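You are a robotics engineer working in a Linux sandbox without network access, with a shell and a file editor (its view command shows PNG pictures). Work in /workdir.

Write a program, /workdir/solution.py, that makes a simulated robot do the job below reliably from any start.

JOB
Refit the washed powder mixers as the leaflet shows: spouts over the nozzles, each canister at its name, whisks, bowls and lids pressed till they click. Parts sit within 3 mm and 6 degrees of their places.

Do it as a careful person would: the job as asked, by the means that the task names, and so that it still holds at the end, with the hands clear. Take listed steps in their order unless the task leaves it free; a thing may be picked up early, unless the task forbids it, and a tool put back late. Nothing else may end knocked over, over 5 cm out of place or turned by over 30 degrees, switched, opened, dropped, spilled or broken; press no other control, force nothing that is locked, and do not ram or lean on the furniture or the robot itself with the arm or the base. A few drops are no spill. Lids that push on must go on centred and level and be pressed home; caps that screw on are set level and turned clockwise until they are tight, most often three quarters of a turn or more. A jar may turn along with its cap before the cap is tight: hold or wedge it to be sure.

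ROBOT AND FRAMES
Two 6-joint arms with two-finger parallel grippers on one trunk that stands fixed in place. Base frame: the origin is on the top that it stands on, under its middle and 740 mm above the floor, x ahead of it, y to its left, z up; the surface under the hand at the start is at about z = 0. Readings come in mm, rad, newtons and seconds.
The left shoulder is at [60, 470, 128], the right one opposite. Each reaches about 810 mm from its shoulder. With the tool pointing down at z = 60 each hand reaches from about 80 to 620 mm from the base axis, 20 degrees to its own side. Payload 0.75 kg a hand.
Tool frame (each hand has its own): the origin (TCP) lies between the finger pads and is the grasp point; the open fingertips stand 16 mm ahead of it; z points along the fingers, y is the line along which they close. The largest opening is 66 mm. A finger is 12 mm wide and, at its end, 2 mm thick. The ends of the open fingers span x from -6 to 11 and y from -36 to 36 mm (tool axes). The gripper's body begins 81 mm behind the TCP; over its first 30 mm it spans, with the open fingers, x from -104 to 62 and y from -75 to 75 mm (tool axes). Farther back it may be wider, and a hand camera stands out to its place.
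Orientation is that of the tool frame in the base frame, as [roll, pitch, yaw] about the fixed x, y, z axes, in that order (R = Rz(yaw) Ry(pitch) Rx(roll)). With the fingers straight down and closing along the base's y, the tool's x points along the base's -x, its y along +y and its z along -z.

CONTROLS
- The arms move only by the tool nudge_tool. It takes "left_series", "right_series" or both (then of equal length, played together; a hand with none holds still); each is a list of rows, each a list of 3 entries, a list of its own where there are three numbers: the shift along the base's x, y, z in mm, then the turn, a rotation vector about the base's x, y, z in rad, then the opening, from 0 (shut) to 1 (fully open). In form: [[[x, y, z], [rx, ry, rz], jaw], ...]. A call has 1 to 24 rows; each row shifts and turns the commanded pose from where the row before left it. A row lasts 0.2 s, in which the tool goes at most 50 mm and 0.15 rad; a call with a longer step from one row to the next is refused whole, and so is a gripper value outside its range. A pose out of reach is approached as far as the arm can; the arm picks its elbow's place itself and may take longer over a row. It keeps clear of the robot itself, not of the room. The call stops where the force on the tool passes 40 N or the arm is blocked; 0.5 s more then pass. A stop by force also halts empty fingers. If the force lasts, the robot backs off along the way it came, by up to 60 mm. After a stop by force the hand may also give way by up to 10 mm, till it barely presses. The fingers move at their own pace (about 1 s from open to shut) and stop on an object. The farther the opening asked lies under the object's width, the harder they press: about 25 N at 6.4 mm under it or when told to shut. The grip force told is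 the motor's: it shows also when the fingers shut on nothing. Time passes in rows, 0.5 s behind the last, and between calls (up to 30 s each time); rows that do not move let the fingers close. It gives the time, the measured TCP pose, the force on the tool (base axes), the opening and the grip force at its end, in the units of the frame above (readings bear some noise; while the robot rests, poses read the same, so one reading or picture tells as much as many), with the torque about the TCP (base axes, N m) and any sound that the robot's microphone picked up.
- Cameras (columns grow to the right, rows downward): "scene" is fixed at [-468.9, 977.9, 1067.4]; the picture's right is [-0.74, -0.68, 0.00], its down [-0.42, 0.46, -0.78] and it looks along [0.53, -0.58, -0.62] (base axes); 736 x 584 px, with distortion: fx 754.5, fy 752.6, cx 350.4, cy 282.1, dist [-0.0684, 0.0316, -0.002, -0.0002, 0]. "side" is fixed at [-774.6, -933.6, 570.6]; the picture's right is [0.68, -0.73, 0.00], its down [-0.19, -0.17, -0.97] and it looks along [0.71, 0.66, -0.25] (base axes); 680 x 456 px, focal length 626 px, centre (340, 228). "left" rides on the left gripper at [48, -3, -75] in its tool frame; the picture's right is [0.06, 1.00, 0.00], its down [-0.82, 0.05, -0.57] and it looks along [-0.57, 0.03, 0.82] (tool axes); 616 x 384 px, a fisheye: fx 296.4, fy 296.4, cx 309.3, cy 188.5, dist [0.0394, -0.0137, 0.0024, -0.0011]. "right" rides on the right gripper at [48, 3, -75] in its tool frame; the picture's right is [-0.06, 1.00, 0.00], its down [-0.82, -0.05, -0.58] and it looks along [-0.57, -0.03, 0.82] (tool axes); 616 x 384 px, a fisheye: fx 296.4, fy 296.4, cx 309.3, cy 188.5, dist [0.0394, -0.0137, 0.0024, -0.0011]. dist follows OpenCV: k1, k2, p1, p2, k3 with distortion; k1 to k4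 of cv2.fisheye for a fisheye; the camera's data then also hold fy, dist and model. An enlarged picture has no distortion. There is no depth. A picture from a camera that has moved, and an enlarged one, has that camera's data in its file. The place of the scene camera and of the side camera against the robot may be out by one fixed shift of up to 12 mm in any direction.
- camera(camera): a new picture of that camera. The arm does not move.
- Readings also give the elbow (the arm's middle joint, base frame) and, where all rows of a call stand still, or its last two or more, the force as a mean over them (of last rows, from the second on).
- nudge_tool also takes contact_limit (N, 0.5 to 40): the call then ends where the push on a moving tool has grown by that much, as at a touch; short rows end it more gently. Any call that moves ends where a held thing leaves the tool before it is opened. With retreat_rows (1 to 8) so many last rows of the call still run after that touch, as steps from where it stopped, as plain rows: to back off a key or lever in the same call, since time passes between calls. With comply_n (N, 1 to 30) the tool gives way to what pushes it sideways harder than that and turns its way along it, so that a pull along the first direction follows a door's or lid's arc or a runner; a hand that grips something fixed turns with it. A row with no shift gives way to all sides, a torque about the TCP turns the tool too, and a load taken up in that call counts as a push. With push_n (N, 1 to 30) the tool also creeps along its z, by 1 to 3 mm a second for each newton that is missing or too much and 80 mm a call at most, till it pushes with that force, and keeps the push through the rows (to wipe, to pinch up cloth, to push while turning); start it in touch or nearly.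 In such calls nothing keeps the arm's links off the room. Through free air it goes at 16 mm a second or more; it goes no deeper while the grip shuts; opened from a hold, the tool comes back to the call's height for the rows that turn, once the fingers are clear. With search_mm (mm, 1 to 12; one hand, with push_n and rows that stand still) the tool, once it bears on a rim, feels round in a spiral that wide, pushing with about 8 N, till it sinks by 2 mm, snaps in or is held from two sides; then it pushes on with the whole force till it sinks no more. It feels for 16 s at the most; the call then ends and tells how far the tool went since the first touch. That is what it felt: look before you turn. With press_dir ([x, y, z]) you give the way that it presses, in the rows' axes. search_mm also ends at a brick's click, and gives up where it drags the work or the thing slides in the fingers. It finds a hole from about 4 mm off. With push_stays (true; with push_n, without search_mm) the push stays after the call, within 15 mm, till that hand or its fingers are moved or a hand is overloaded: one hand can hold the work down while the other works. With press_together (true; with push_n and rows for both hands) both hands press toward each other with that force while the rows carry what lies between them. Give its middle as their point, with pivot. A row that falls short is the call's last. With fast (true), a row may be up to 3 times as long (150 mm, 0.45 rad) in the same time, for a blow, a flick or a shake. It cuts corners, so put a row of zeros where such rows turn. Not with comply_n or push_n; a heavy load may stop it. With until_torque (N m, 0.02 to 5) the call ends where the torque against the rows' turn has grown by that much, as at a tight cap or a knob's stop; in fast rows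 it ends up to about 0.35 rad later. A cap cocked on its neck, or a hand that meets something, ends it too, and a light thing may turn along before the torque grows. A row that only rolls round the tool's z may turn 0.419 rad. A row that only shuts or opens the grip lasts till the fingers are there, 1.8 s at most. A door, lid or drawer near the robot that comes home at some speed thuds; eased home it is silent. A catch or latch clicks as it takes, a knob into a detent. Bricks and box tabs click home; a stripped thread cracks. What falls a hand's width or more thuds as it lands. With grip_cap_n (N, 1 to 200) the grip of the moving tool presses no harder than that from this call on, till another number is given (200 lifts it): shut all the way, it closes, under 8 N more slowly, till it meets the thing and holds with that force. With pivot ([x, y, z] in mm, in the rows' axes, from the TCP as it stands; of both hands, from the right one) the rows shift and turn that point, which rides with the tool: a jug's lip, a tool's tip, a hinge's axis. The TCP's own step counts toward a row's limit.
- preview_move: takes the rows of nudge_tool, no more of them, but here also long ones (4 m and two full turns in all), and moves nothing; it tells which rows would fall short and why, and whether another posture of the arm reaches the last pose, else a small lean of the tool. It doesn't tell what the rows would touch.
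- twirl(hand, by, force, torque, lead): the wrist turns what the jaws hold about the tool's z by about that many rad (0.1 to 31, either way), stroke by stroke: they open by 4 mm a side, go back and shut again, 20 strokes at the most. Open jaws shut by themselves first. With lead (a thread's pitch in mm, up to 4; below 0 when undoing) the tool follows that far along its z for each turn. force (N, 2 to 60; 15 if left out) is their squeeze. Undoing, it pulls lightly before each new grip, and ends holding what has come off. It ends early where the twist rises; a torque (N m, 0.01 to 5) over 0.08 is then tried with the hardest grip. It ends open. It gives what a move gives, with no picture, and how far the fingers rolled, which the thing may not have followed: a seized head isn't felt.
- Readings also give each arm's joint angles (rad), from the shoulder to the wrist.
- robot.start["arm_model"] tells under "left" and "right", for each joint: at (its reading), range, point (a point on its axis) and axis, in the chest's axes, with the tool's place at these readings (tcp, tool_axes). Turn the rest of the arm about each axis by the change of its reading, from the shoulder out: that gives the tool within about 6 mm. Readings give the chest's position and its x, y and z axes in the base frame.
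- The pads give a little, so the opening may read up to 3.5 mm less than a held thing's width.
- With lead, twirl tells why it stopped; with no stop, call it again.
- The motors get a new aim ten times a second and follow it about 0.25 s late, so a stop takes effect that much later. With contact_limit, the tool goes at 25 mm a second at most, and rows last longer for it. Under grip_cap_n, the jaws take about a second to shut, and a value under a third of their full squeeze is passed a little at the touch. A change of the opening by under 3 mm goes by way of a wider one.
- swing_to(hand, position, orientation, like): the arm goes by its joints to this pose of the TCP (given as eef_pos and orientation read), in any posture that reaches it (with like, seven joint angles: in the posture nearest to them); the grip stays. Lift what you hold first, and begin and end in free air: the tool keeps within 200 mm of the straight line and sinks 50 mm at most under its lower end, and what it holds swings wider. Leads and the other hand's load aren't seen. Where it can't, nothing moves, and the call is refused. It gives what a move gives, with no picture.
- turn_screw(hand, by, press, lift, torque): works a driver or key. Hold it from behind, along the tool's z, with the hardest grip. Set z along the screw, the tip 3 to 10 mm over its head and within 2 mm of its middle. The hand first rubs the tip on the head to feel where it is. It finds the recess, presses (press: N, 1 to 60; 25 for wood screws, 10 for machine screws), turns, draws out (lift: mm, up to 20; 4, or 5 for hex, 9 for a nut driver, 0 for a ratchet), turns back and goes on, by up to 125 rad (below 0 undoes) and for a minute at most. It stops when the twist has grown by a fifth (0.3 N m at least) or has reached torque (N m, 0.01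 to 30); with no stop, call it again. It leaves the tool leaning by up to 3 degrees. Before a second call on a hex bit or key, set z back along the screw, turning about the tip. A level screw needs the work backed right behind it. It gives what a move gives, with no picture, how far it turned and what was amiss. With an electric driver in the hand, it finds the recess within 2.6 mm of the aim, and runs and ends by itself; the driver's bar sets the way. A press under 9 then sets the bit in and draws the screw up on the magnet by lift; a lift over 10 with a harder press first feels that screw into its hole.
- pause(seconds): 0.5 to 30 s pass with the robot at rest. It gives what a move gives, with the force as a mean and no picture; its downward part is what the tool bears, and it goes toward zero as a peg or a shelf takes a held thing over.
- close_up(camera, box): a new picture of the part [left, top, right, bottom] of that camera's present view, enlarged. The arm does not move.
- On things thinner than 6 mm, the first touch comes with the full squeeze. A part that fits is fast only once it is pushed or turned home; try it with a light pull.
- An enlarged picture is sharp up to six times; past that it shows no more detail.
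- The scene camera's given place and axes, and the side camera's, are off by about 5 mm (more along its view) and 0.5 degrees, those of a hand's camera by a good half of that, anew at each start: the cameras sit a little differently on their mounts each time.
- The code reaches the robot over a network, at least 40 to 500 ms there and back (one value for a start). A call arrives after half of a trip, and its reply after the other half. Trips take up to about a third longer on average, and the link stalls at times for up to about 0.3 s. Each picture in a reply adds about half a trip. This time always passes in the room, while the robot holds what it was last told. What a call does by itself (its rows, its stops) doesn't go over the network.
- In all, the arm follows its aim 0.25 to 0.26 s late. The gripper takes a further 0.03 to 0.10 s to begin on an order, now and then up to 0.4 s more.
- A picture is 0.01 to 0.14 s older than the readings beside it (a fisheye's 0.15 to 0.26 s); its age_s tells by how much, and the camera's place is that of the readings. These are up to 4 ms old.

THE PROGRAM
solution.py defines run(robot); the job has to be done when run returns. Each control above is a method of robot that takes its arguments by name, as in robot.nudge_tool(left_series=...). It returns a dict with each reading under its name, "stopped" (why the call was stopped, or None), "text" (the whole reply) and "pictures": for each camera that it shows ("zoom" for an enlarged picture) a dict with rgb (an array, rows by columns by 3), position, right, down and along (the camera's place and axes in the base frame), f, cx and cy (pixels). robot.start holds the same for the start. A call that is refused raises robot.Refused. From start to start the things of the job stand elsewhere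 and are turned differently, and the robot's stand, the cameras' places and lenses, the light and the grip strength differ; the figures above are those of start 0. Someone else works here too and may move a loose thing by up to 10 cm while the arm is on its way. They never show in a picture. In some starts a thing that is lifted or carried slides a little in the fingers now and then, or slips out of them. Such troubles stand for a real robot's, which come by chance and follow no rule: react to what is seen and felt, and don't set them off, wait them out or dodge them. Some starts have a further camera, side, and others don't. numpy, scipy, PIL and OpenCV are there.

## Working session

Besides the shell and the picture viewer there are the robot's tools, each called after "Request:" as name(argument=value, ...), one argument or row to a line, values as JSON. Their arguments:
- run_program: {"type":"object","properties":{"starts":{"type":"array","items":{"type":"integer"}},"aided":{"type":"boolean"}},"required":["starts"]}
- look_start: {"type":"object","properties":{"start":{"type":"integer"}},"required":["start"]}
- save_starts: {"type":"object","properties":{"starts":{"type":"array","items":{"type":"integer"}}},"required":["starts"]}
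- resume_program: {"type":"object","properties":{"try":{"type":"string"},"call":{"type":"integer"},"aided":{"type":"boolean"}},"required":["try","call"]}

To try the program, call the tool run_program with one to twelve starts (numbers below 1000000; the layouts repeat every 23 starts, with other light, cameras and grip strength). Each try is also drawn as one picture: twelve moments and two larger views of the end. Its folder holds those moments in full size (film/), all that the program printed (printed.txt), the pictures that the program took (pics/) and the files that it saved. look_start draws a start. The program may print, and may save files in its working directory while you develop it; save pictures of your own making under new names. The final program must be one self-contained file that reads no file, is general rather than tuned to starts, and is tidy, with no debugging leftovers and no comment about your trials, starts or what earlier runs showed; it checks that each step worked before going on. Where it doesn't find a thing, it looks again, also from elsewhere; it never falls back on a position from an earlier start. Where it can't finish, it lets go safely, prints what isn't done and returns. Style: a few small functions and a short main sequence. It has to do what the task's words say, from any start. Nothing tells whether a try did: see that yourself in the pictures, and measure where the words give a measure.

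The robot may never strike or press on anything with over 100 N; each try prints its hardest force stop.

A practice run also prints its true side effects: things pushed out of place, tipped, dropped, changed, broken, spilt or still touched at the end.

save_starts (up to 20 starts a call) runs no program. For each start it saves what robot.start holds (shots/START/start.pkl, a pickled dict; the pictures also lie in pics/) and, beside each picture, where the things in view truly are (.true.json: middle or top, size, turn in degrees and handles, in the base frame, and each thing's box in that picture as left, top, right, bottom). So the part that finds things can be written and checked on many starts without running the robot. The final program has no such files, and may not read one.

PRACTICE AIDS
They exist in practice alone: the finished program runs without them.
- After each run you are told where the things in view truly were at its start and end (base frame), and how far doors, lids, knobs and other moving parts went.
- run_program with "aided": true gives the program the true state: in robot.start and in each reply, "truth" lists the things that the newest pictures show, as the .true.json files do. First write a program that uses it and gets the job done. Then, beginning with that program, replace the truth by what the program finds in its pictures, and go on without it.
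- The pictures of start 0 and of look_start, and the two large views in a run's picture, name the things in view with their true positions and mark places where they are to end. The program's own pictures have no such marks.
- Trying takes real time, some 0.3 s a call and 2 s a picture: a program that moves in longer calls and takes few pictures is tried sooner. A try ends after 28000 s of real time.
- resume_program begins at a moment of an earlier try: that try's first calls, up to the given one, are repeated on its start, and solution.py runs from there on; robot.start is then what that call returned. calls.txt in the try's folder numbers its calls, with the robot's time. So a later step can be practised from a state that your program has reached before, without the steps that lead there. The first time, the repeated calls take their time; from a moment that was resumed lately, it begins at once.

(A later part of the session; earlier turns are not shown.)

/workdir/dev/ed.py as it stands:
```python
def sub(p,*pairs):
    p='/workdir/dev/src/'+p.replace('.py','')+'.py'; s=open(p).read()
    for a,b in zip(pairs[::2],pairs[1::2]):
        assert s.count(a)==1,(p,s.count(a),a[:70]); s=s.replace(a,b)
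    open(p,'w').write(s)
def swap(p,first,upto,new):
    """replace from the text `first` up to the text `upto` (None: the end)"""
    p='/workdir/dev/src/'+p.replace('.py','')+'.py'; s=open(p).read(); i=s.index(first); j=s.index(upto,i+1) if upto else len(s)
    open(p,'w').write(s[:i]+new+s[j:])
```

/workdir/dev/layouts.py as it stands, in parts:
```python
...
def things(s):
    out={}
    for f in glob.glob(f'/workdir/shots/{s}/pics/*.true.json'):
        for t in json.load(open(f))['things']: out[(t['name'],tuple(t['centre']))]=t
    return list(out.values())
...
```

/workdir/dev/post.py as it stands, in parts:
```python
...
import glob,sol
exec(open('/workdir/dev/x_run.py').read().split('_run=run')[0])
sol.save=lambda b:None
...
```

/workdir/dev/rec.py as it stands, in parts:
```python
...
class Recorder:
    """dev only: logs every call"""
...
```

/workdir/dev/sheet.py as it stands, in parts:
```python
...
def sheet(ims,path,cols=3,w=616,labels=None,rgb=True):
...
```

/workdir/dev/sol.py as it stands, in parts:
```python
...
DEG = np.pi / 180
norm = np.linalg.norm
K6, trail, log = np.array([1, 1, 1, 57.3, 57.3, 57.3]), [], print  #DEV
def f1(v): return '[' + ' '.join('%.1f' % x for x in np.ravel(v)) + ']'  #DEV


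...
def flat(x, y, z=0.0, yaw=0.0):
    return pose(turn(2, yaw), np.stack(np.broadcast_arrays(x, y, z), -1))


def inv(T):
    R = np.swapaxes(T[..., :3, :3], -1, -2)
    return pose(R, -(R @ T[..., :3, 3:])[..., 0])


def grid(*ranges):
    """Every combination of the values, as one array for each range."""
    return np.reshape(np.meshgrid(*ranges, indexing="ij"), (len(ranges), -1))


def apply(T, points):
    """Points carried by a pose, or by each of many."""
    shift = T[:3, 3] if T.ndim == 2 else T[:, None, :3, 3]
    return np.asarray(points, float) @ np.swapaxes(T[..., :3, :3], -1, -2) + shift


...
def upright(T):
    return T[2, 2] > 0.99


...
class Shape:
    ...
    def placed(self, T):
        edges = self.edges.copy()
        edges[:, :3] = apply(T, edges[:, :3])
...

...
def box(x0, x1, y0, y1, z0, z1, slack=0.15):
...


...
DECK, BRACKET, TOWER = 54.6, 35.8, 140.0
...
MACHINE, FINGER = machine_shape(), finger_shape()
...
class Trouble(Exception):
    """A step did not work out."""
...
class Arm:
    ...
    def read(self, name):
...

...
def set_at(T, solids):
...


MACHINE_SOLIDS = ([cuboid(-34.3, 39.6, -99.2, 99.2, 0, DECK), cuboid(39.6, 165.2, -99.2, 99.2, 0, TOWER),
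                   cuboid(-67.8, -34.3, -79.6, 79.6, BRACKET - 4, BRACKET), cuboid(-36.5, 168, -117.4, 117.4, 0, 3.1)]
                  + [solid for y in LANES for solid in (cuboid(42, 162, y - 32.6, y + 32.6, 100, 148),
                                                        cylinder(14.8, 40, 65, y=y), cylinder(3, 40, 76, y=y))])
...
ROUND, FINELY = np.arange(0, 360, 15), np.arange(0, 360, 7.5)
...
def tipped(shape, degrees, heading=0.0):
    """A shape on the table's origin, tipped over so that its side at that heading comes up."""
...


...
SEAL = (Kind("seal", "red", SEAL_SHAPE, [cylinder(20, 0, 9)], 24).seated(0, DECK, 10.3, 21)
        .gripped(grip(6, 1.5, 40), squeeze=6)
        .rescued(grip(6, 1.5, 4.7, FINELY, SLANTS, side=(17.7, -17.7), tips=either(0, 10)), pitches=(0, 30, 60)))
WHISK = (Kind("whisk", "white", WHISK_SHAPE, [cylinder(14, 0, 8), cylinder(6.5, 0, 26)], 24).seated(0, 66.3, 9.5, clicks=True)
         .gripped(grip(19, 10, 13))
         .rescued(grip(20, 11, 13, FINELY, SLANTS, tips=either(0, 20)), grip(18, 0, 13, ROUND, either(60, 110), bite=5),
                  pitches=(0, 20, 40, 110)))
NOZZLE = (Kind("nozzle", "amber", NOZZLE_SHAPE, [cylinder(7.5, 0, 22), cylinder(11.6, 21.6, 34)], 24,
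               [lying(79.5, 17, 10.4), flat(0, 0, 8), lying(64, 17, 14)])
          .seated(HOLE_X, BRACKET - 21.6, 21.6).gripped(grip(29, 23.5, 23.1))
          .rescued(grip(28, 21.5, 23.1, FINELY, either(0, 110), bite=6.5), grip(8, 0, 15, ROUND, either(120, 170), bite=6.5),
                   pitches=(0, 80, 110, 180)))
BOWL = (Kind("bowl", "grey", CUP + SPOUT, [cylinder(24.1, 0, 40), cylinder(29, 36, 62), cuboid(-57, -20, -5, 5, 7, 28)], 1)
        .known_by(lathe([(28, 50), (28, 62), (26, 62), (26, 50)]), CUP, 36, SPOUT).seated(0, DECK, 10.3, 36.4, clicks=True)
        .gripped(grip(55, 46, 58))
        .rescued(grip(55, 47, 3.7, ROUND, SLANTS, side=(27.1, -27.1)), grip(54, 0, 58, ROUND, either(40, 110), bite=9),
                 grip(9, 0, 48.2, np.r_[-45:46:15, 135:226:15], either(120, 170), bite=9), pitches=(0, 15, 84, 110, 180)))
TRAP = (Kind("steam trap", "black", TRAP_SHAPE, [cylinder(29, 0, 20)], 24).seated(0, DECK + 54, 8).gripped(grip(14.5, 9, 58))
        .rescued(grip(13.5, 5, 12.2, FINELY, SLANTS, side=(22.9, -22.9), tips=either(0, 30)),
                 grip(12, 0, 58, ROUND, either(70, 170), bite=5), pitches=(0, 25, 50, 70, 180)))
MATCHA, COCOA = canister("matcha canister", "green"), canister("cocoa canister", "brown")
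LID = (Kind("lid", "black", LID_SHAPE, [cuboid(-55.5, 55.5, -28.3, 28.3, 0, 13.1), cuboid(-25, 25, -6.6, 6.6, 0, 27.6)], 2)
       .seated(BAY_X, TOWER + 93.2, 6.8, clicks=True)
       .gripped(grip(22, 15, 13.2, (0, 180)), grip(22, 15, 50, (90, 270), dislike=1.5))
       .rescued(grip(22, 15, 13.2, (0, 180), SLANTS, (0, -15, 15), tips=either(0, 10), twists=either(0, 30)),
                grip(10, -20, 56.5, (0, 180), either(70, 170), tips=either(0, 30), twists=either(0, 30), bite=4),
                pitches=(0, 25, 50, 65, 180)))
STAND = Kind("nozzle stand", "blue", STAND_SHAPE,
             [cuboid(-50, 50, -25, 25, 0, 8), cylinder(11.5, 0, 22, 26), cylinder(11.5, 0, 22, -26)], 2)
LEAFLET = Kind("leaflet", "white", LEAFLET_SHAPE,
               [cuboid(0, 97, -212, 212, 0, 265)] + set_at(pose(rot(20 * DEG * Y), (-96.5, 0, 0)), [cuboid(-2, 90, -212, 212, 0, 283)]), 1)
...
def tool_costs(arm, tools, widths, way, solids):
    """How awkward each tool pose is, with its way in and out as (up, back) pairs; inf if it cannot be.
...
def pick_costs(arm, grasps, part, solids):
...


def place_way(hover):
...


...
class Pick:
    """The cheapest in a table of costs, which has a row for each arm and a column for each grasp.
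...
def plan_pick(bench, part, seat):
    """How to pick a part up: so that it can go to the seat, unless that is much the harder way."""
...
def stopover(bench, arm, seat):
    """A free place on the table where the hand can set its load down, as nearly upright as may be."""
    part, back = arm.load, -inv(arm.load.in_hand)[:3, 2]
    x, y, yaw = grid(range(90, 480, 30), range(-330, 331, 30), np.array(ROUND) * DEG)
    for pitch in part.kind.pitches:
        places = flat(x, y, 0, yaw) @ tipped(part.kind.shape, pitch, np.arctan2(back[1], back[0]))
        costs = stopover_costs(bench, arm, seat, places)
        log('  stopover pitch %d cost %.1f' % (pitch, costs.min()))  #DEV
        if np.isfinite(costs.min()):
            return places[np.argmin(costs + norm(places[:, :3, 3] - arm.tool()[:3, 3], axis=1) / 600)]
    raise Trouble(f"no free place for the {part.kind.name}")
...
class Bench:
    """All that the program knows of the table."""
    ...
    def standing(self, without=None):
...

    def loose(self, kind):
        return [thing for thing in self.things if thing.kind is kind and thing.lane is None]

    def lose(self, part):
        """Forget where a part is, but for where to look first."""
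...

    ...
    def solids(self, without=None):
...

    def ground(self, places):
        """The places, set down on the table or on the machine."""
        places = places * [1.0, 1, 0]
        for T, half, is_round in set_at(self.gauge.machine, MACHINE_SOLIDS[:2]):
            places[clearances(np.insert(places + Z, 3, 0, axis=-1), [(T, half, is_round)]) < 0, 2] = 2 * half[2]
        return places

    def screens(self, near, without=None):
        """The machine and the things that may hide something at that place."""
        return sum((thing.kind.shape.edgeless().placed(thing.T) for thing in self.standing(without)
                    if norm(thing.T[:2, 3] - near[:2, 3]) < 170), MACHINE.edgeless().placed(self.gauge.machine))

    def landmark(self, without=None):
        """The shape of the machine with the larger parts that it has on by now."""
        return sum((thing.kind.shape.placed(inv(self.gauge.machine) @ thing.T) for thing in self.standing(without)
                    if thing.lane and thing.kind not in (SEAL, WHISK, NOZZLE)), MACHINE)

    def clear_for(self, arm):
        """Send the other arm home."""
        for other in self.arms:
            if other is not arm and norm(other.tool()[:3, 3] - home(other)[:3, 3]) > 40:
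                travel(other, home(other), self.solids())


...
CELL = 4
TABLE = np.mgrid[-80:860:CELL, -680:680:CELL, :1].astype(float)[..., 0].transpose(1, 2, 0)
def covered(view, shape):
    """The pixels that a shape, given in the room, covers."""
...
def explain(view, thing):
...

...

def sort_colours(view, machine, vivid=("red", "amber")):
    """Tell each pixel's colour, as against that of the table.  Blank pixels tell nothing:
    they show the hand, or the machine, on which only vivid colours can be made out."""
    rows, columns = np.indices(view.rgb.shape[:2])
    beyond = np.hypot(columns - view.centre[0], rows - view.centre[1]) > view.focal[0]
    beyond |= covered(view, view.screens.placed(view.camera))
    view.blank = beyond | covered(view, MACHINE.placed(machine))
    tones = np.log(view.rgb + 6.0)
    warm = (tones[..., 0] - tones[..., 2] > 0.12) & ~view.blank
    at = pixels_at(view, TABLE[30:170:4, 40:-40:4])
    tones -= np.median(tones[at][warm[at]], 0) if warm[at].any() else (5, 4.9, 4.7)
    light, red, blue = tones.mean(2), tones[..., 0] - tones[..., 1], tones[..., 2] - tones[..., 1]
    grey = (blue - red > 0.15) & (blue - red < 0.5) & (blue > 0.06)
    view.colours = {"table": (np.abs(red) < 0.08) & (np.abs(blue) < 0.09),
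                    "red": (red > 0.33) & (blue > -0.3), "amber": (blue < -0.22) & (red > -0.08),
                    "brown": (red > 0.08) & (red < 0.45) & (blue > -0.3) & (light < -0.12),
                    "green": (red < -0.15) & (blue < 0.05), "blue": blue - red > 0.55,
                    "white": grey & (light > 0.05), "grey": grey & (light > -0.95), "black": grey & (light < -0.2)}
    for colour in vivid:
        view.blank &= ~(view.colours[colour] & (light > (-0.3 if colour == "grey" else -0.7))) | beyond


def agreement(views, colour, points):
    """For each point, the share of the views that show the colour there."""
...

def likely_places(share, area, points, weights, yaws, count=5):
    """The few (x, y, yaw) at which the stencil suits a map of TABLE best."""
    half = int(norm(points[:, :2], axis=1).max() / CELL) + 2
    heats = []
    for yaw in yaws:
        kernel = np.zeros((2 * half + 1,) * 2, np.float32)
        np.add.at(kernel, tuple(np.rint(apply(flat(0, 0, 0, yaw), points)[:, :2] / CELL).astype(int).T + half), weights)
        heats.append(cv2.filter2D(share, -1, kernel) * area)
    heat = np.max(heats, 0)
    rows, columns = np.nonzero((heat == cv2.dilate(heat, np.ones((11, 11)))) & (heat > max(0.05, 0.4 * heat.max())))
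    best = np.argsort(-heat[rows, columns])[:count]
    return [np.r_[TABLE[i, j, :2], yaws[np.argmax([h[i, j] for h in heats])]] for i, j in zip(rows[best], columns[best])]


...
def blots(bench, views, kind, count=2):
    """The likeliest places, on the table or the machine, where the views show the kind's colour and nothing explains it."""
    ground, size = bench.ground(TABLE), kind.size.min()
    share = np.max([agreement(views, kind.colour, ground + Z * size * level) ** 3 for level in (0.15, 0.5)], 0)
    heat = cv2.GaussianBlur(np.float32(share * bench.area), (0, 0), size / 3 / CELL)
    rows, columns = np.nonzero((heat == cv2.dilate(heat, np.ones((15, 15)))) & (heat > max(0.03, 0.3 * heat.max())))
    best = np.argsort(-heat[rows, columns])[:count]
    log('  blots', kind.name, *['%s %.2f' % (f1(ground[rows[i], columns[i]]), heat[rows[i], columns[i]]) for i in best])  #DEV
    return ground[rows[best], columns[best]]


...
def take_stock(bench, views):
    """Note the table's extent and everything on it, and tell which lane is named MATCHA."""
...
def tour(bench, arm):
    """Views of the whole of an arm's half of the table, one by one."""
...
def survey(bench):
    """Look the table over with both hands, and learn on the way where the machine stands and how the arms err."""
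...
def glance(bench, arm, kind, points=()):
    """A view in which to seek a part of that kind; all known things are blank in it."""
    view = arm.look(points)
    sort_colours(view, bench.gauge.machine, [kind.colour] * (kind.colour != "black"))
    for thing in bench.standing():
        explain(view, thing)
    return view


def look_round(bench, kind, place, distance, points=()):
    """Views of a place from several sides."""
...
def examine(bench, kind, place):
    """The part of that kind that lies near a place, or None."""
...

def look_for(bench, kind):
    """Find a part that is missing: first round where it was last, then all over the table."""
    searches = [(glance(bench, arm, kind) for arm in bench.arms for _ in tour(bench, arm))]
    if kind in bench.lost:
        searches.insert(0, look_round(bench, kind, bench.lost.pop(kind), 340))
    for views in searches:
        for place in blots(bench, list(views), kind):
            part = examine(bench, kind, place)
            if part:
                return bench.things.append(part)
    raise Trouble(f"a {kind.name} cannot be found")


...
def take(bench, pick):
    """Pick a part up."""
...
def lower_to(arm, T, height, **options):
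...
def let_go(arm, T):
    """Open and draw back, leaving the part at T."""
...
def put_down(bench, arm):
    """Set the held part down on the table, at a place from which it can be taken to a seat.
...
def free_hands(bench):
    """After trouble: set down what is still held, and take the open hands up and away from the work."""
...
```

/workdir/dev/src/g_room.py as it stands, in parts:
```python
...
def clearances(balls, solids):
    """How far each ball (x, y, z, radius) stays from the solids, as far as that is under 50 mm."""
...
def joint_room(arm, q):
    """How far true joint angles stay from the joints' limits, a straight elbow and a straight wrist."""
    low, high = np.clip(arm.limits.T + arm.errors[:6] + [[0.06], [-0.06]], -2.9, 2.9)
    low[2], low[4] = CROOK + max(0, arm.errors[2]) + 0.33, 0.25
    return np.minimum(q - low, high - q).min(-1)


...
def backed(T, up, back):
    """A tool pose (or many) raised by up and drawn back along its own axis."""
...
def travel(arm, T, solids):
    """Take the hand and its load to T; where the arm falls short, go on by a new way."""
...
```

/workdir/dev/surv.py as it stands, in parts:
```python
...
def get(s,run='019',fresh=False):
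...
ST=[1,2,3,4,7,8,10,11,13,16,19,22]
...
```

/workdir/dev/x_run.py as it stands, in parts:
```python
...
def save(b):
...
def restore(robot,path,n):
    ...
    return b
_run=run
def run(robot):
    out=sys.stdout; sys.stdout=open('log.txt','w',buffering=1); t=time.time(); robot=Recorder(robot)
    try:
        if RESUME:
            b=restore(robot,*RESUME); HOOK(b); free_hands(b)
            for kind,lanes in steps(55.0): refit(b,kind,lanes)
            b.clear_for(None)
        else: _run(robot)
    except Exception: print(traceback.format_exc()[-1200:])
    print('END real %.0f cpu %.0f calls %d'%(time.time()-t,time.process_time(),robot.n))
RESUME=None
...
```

```bash
cd /workdir; export OMP_NUM_THREADS=1 OPENBLAS_NUM_THREADS=1; sed -i 's/errors\[2\]) + 0.33/errors[2]) + 0.3/' dev/src/g_room.py; cat dev/build.py; cat > dev/x_fall.py <<'E'
exec(open('/workdir/dev/x_run.py').read().split('_run=run')[0])
import os
SC=[(BOWL,[(50,84)]),(BOWL,[(50,84),(130,180)]),(WHISK,[(50,109)]),(TRAP,[(50,118)]),(LID,[(50,122)]),(MATCHA,[(45,90)]),
    (NOZZLE,[(50,80),(130,180)]),(SEAL,[(0,0,(5,28))]),(WHISK,[(50,109,(-5,0))]),(BOWL,[(10,10,(-3,0))]),(NOZZLE,[(40,80,(0,0))]),(COCOA,[(45,90)])]
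def lean_of(g): return np.arccos(np.clip(-g.held[:,2,2],-1,1))/DEG
def topple(b,kind,lean,pitch,deck=None,part=None):
    picks=[]
    for p in [part] if part else b.loose(kind):
        for g in (kind.grasps,kind.rough):
            bad=(g.width>10)*50 if kind in (MATCHA,COCOA) else (g.width<13)*50
            picks.append(Pick(b,p,g,[pick_costs(a,g,p,b.solids(p))-g.dislike+abs(lean_of(g)-lean)/2+bad+10*norm((g.open-g.held)[:,:3,:3],axis=(1,2)) for a in b.arms]))
    pk=min(picks,key=lambda p:p.cost); take(b,pk); arm,part=pk.arm,pk.part; part.bound=55
    back=-inv(part.in_hand)[:3,2]; rest=tipped(kind.shape,pitch,np.arctan2(back[1],back[0]))
    for h in (2,10,25,45):
        if deck: x,y,yaw=grid(*(b.gauge.machine[:2,3]+deck),ROUND*DEG); z=DECK+h+(22 if kind is SEAL else 0)
        else: x,y,yaw=grid(range(120,400,40),range(-330,331,40),ROUND*DEG); z=h
        P=flat(x,y,z,yaw)@rest; room=clearances(np.insert(apply(P,kind.shape.edges[::40,:3]),3,0,axis=2),b.solids()).min(1)
        c=tool_costs(arm,P@inv(part.in_hand),part.width,place_way(35),b.solids())+(0 if deck else (np.maximum(0,50-room)/6)**2)
        c=c+np.random.default_rng(1).uniform(0,1.5,len(c))
        if c.min()<6: break
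    T=P[c.argmin()]; log('TOPPLE',kind.name,'h',h,'cost %.1f'%c.min(),f1(T[:3,3]),f1(T[:3,2]))
    travel(arm,backed(T@inv(part.in_hand),30,0),b.solids()); lower_to(arm,T,1,within=3); let_go(arm,T); b.lose(part)
def recover(b,kind,n,left=[]):
    troubled=False
    for _ in range(9):
        save(b)
        try:
            if troubled: free_hands(b)
            troubled=False
            if len(b.loose(kind))<n: look_for(b,kind)
            part=b.things[-1]
            if left: topple(b,kind,*left.pop(0),part=part); continue
            if upright(part.T) and part.T[2,3]<10: log('UPRIGHT'); return
            pick=plan_pick(b,part,None)
            if np.isinf(pick.cost): log('NO PICK'); return
            take(b,pick); part.bound=55; put_down(b,pick.arm)
        except Trouble as t:
            log('Trouble',t); troubled=True
            if 'cannot be found' in str(t): return
def run(robot):
    sys.stdout=open('log.txt','w',buffering=1); t=time.time(); robot=Recorder(robot)
    kind,todo=SC[int(os.getcwd().split('start')[-1])%23%12]; n=1 if kind in (MATCHA,COCOA) else 2
    try:
        if RESUME: b=restore(robot,*RESUME); recover(b,kind,n,LEFT)
        else:
            b=Bench(robot); take_stock(b,survey(b)); save(b); topple(b,kind,*todo[0]); recover(b,kind,n,todo[1:])
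        b.clear_for(None)
    except Exception: print(traceback.format_exc()[-1200:])
    print('END real %.0f cpu %.0f calls %d'%(time.time()-t,time.process_time(),robot.n))
RESUME=None; LEFT=[]
E
python3 dev/build.py x_fall; python3 - <<'E'
import sys; sys.path.insert(0,'/workdir/dev')
from surv import *; import sol,time
sol.log=lambda *a:None
for s in ST:
    b,V=get(s); take_stock(b,V); things=list(b.things); out=[]
    for th in things:
        if th.kind in (LEAFLET,STAND): continue
        b.things=[t for t in things if t is not th]
        for v in V:
            sort_colours(v,b.gauge.machine,[th.kind.colour]*(th.kind.colour!='black'))
            if not hasattr(v,'cov'): v.cov={id(t):covered(v,(t.kind.body+t.kind.shape).placed(t.T)) for t in things}
            for t in b.things: v.blank|=v.cov[id(t)]
        P=blots(b,V,th.kind); c=apply(th.T,th.kind.body.edges[:,:3]).mean(0)
        d=[norm(p[:2]-c[:2]) for p in P]
        out.append(th.kind.name[:2]+':'+'/'.join('%.0f'%x for x in d))
    print(s,' '.join(out),flush=True)
E
```

```text
import glob,sys
src=''.join(open(f).read() for f in sorted(glob.glob('/workdir/dev/src/*.py')))
open('/workdir/dev/sol.py','w').write(src.rstrip()+'\n')
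if len(sys.argv)>1:
    if sys.argv[1]=='final': out=''.join(l for l in src.splitlines(True) if not l.rstrip().endswith('#DEV')).rstrip()+'\n'
    else: out=src.rstrip()+'\n\n\n'+''.join(open(f'/workdir/dev/{n}.py').read() for n in sys.argv[1:])
    open('/workdir/solution.py','w').write(out)
1 ma:24/300 co:43/503 li:4/743 li:10/512 st:1034/9 st:910/9 bo:178/245 bo:279/349 no:7 no:21 se:5 se:4 wh:224/69 wh:304/267
2 ma:19/503 co:449/34 li:6/839 li:16/422 st:668/6 st:210/1037 bo:237/187 bo:222/188 no:1 no:31 se:3 se:3 wh:322/286 wh:132/159
3 ma:17/522 co:25/431 li:7/841 li:3/384 st:881/10 st:599/3 bo:170/9 bo:293/407 no:2 no:1 se:4 se:12 wh:429/1 wh:64/122
4 ma:43/486 co:476/50 li:2/426 li:5/791 st:941/10 st:862/2 bo:266/5 bo:132 no:1 no:19 se:0 se:3 wh:398/473 wh:62/134
7 ma:6/458 co:416/50 li:14 li:3 st:4/868 st:5/894 bo:155/7 bo:285/350 no:0 no: se:2 se:4 wh:328/303 wh:355/491
8 ma:16/463 co:28/512 li:5/844 li:11/549 st:846/4 st:993/3 bo:291/366 bo:161/237 no:1 no:2 se:5 se:2 wh:165/274 wh:245/344
10 ma:21/497 co:388/37 li:4/698 li:11/366 st:1033/1 st:813/8 bo:313/13 bo:225/7 no:1 no:3 se:2 se:5 wh:491/449 wh:111/147
11 ma:525/30 co:503/72 li:8/813 li:9/440 st:7/870 st:959/1 bo:230/161 bo:361/286 no:2 no:8 se:3 se:5 wh:359/444 wh:125/121
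13 ma:14/402 co:391/34 li:1/308 li:8/661 st:431/4 st:330/13 bo:206/10 bo:318/316 no:1 no: se:1 se:5 wh:64/183 wh:321/436
16 ma:450/28 co:51/522 li:2/750 li:2/216 st:583/4 st:664/889 bo:380/884 bo:217/8 no:2 no:3 se:3 se:9 wh:243/362 wh:216/301
19 ma:495/31 co:547/61 li:3/223 li:2/792 st:407/961 st:582/576 bo:246/182 bo:357/286 no:1 no:4 se:3 se:2 wh:283/3 wh:143/286
22 ma:16/466 co:520/34 li:2/693 li:1/416 st:566/694 st:390/852 bo:235/290 bo:199/239 no:1 no:16 se:3 se:6 wh:167/269 wh:237/339
```

```bash
cd /workdir; export OMP_NUM_THREADS=1 OPENBLAS_NUM_THREADS=1; cat > dev/t34.py <<'E'
from surv import *; import sol,time
sol.log=lambda *a:None; ims=[]; lab=[]
for s in (1,19):
    b,V=get(s); take_stock(b,V); things=list(b.things)
    for kind in (WHISK,BOWL,TRAP,COCOA):
        th=[t for t in things if t.kind is kind][0]; b.things=[t for t in things if t is not th]
        for v in V:
            sort_colours(v,b.gauge.machine,[th.kind.colour]*(th.kind.colour!='black'))
            for t in b.things: explain(v,t)
        g,size=b.ground(TABLE),kind.size.min()
        share=np.max([agreement(V,kind.colour,g+Z*size*l)**3 for l in (0.15,0.5)],0)
        im=np.uint8(np.dstack([share,share*b.area,share*b.area+0.15*b.area]).clip(0,1)*255).copy()
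        cv2.circle(im,(int((th.T[1,3]+680)/4),int((th.T[0,3]+80)/4)),18,(0,255,0)); ims.append(im[::-1,::-1].copy()); lab.append(f'{s} {kind.name}')
sheet(ims,'pics/a.png',cols=4,w=380,labels=lab)
E
rm -f pics/a.png; python3 dev/t34.py
```

```text
(no output)
```

View /workdir/pics/a.png

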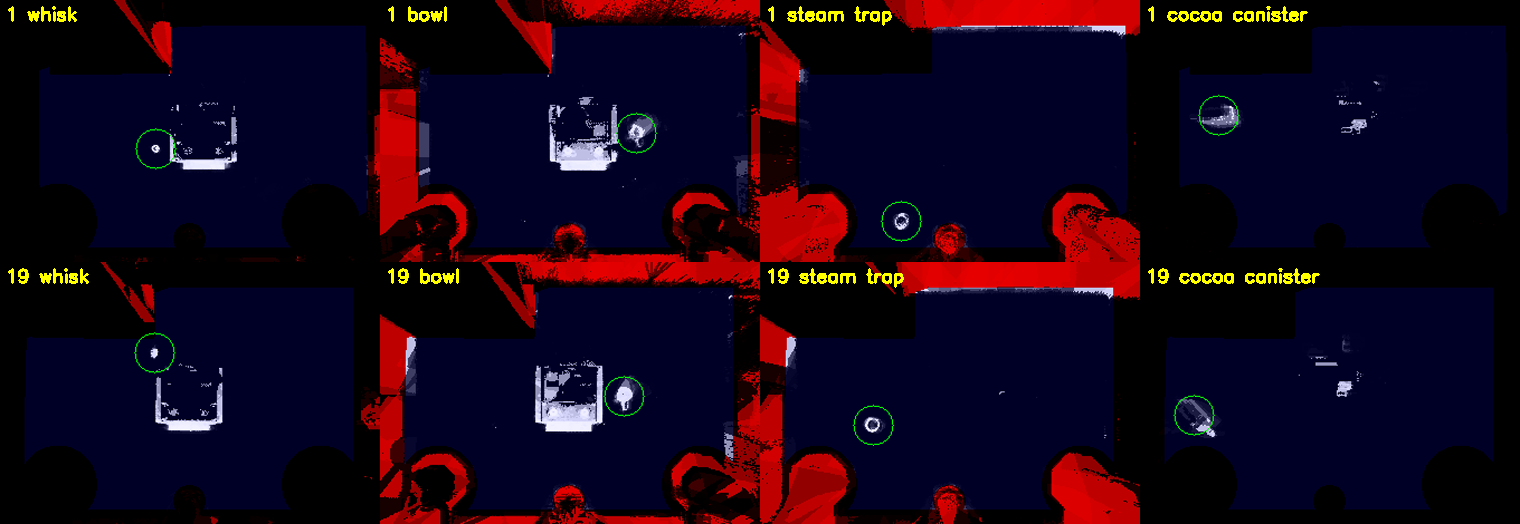

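```bash
cd /workdir; export OMP_NUM_THREADS=1 OPENBLAS_NUM_THREADS=1; cat > /tmp/e3.py <<'E'
from ed import *
sub('l_find','def sort_colours(view, machine, vivid=("red", "amber")):','def sort_colours(view, machine, on_deck=False):',
'''    they show the hand, or the machine, on which only vivid colours can be made out."""''','''    they show the hand, or the machine, on which only red and amber can be made out, and white on its deck."""''',
'''    for colour in vivid:
        view.blank &= ~(view.colours[colour] & (light > (-0.3 if colour == "grey" else -0.7))) | beyond
''','''    vivid = (view.colours["red"] | view.colours["amber"]) & (light > -0.7)
    if on_deck:
        deck = covered(view, box(-30, 36, -95, 95, DECK, DECK + 1).placed(machine))
        view.colours["grey"] &= view.colours["white"] | ~deck
        vivid |= deck
    view.blank &= ~vivid | beyond
''','''    heat = cv2.GaussianBlur(np.float32(share * bench.area), (0, 0), size / 3 / CELL)
    rows, columns = np.nonzero((heat == cv2.dilate(heat, np.ones((15, 15)))) & (heat > max(0.03, 0.3 * heat.max())))
    best = np.argsort(-heat[rows, columns])[:count]
    log('  blots', kind.name, *['%s %.2f' % (f1(ground[rows[i], columns[i]]), heat[rows[i], columns[i]]) for i in best])  #DEV
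    return ground[rows[best], columns[best]]
''','''    inner, outer = (cv2.GaussianBlur(np.float32(share * bench.area if k < 0.5 else share), (0, 0), k * size / CELL) for k in (0.35, 0.9))
    spots = peaks(inner - 1.5 * outer, 0.015, count)
    log('  blots', kind.name, *['%s %.2f' % (f1(ground[s]), (inner - 1.5 * outer)[s]) for s in spots])  #DEV
    return [ground[spot] for spot in spots]
''','''    heat = np.max(heats, 0)
    rows, columns = np.nonzero((heat == cv2.dilate(heat, np.ones((11, 11)))) & (heat > max(0.05, 0.4 * heat.max())))
    best = np.argsort(-heat[rows, columns])[:count]
    return [np.r_[TABLE[i, j, :2], yaws[np.argmax([h[i, j] for h in heats])]] for i, j in zip(rows[best], columns[best])]
''','''    return [np.r_[TABLE[spot][:2], yaws[np.argmax([h[spot] for h in heats])]] for spot in peaks(np.max(heats, 0), 0.05, count)]
''','def likely_places(','''def peaks(heat, least, count):
    """The highest few peaks of a map."""
    spots = np.argwhere((heat == cv2.dilate(heat, np.ones((11, 11)))) & (heat > max(least, 0.4 * heat.max())))
    return sorted(map(tuple, spots), key=lambda spot: -heat[spot])[:count]


def likely_places(''')
sub('l_survey','[kind.colour] * (kind.colour != "black")','kind in (WHISK, BOWL)')
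swap('l_survey','def look_for(',None,'''def hiding_places(bench, kind):
    """Where a missing part may be: round the place where it was last, on the machine there, or anywhere on the table."""
    if kind in bench.lost:
        last = bench.lost.pop(kind)
        yield from blots(bench, list(look_round(bench, kind, last, 340)), kind)
        if last[2] > 0:
            yield last
    yield from blots(bench, [glance(bench, arm, kind) for arm in bench.arms for _ in tour(bench, arm)], kind, 3)


def look_for(bench, kind):
    for place in hiding_places(bench, kind):
        part = examine(bench, kind, place)
        if part:
            return bench.things.append(part)
    raise Trouble(f"a {kind.name} cannot be found")


''')
swap('k_bench','    def ground(','    def screens(','''    def ground(self, places):
        """The places, set down on the table, the machine or the larger parts on it."""
        places = places * [1.0, 1, 0]
        tops = [solid for thing in self.seated_bulk() for solid in set_at(thing.T, thing.kind.solids)]
        for T, half, is_round in set_at(self.gauge.machine, MACHINE_SOLIDS[:2]) + tops:
            over = clearances(np.insert(places * [1, 1, 0] + T[2, 3] * Z, 3, 0, axis=-1), [(T, half, is_round)]) < 0
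            places[..., 2] = np.maximum(places[..., 2], over * (T[2, 3] + half[2]))
        return places

''')
swap('k_bench','    def landmark(','    def clear_for(','''    def landmark(self, without=None):
        """The shape of the machine with the larger parts that it has on by now."""
        return sum((thing.kind.shape.placed(inv(self.gauge.machine) @ thing.T) for thing in self.seated_bulk(without)), MACHINE)

''')
sub('k_bench','    def loose(','''    def seated_bulk(self, without=None):
        return [thing for thing in self.standing(without) if thing.lane and thing.kind not in (SEAL, WHISK, NOZZLE)]

    def loose(''')
E
PYTHONPATH=$PYTHONPATH:dev python3 /tmp/e3.py && python3 dev/build.py x_fall; cat > dev/t35.py <<'E'
from surv import *; import sol,time
sol.log=lambda *a:None
for s in map(int,sys.argv[1].split(',')):
    b,V=get(s); take_stock(b,V); things=list(b.things); out=[]
    for v in V:
        v.cov={id(t):covered(v,(t.kind.body+t.kind.shape).placed(t.T)) for t in things}; v.var={}
        for d in (False,True): sort_colours(v,b.gauge.machine,d); v.var[d]=(v.blank,v.colours)
    for th in things:
        if th.kind in (LEAFLET,STAND): continue
        b.things=[t for t in things if t is not th]
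        for v in V:
            v.blank,v.colours=v.var[th.kind in (WHISK,BOWL)]
            for t in b.things: v.blank=v.blank|v.cov[id(t)]
        P=blots(b,V,th.kind,3); c=apply(th.T,th.kind.body.edges[:,:3]).mean(0)
        out.append(th.kind.name[:2]+':'+'/'.join('%.0f'%norm(p[:2]-c[:2])+('^' if p[2] else '') for p in P))
    print(s,' '.join(out),flush=True)
E
python3 dev/t35.py 1,2,3,4,7,8 > /tmp/a1 & python3 dev/t35.py 10,11,13,16,19,22 > /tmp/a2; wait; cat /tmp/a1 /tmp/a2
```

```text
1 ma:72/38 co:47 li:11 li:16 st:5 st:9 bo:7 bo:25 no:7 no:21 se:4 se:4 wh:2 wh:5
2 ma:30/52 co:86/34/307^ li:9 li:20 st:2 st:9/542 bo:12 bo:12 no:1 no:31 se:3 se:3 wh:5 wh:2
3 ma:51 co:26/79 li:16 li:6 st:10 st:3 bo:9 bo:14 no:2 no:1 se:4 se:12 wh:1 wh:3
4 ma:49/48 co:50 li:12 li:14 st:13/374 st:2/373 bo:5 bo:6 no:1 no:19 se:0 se:3 wh:1 wh:3
7 ma:22/50 co:50/39/287^ li:18 li:4 st:4 st:5 bo:7 bo:3 no:0 no: se:2 se:4 wh:2 wh:3
8 ma:34/52 co:34/91 li:9 li:20 st:4/310 st:3 bo:5 bo:9 no:1 no:2 se:5 se:2 wh:3 wh:1
10 ma:33/57 co:81/36/40 li:8 li:11 st:13/734/641 st:8 bo:13 bo:9 no:1 no:3 se:2 se:5 wh:2 wh:2
11 ma:48/35 co:72 li:12 li:16 st:7/373 st:1/549 bo:8 bo:7/138 no:2 no:8 se:3 se:5 wh:1 wh:1
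13 ma:28/282^ co:34/88 li:9 li:16 st:4/376 st:622 bo:10 bo:3 no:1 no: se:1 se:5 wh:1 wh:303/345/384
16 ma:36/56 co:54 li:10 li:6 st:4 st:11/499 bo:16 bo:8 no:2 no:3 se:3 se:9 wh:2 wh:5/194/221
19 ma:51/25 co:67 li:4 li:8 st:3 st:4 bo:3 bo:7 no:1 no:4 se:3 se:2 wh:3 wh:1
22 ma:28/60 co:37/91 li:7 li:5 st:2/296 st:2/374 bo:6 bo:11 no:1 no:16 se:1 se:2 wh:2 wh:3
```

```bash
cd /workdir; export OMP_NUM_THREADS=1 OPENBLAS_NUM_THREADS=1; cat > /tmp/e4.py <<'E'
from ed import *
sub('l_find','ground, size = bench.ground(TABLE), kind.size.min()','ground, size = bench.ground(TABLE), np.sqrt(kind.size.prod())')
sub('l_survey','''    for thing in bench.standing():
        explain(view, thing)
    return view
''','''    telling = ~view.blank & view.colours[kind.colour] & (kind in (SEAL, NOZZLE))
    for thing in sorted(bench.standing(), key=lambda thing: thing.kind is kind):
        explain(view, thing)
        view.blank &= ~telling | (thing.kind is kind)
    return view
''','all known things are blank in it."""','''all known things are blank in it,
    but for red and amber, which only seals and nozzles show."""''')
E
PYTHONPATH=$PYTHONPATH:dev python3 /tmp/e4.py && python3 dev/build.py x_fall; python3 dev/t35.py 1,2,3 | cut -c1-40; rm -rf runs/0[01][0-7]_* 2>/dev/null; ls runs | wc -l; df -h /workdir | tail -1
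```

```text
1 ma:19 co:45 li:8 li:3 st:5 st:9 bo:7 b
2 ma:11 co:41/333^ li:6 li:14 st:2 st:9/
3 ma:18 co:34 li:4 li:7 st:10 st:3 bo:9 
45
/dev/vda        252G   12G   70G  15% /
```

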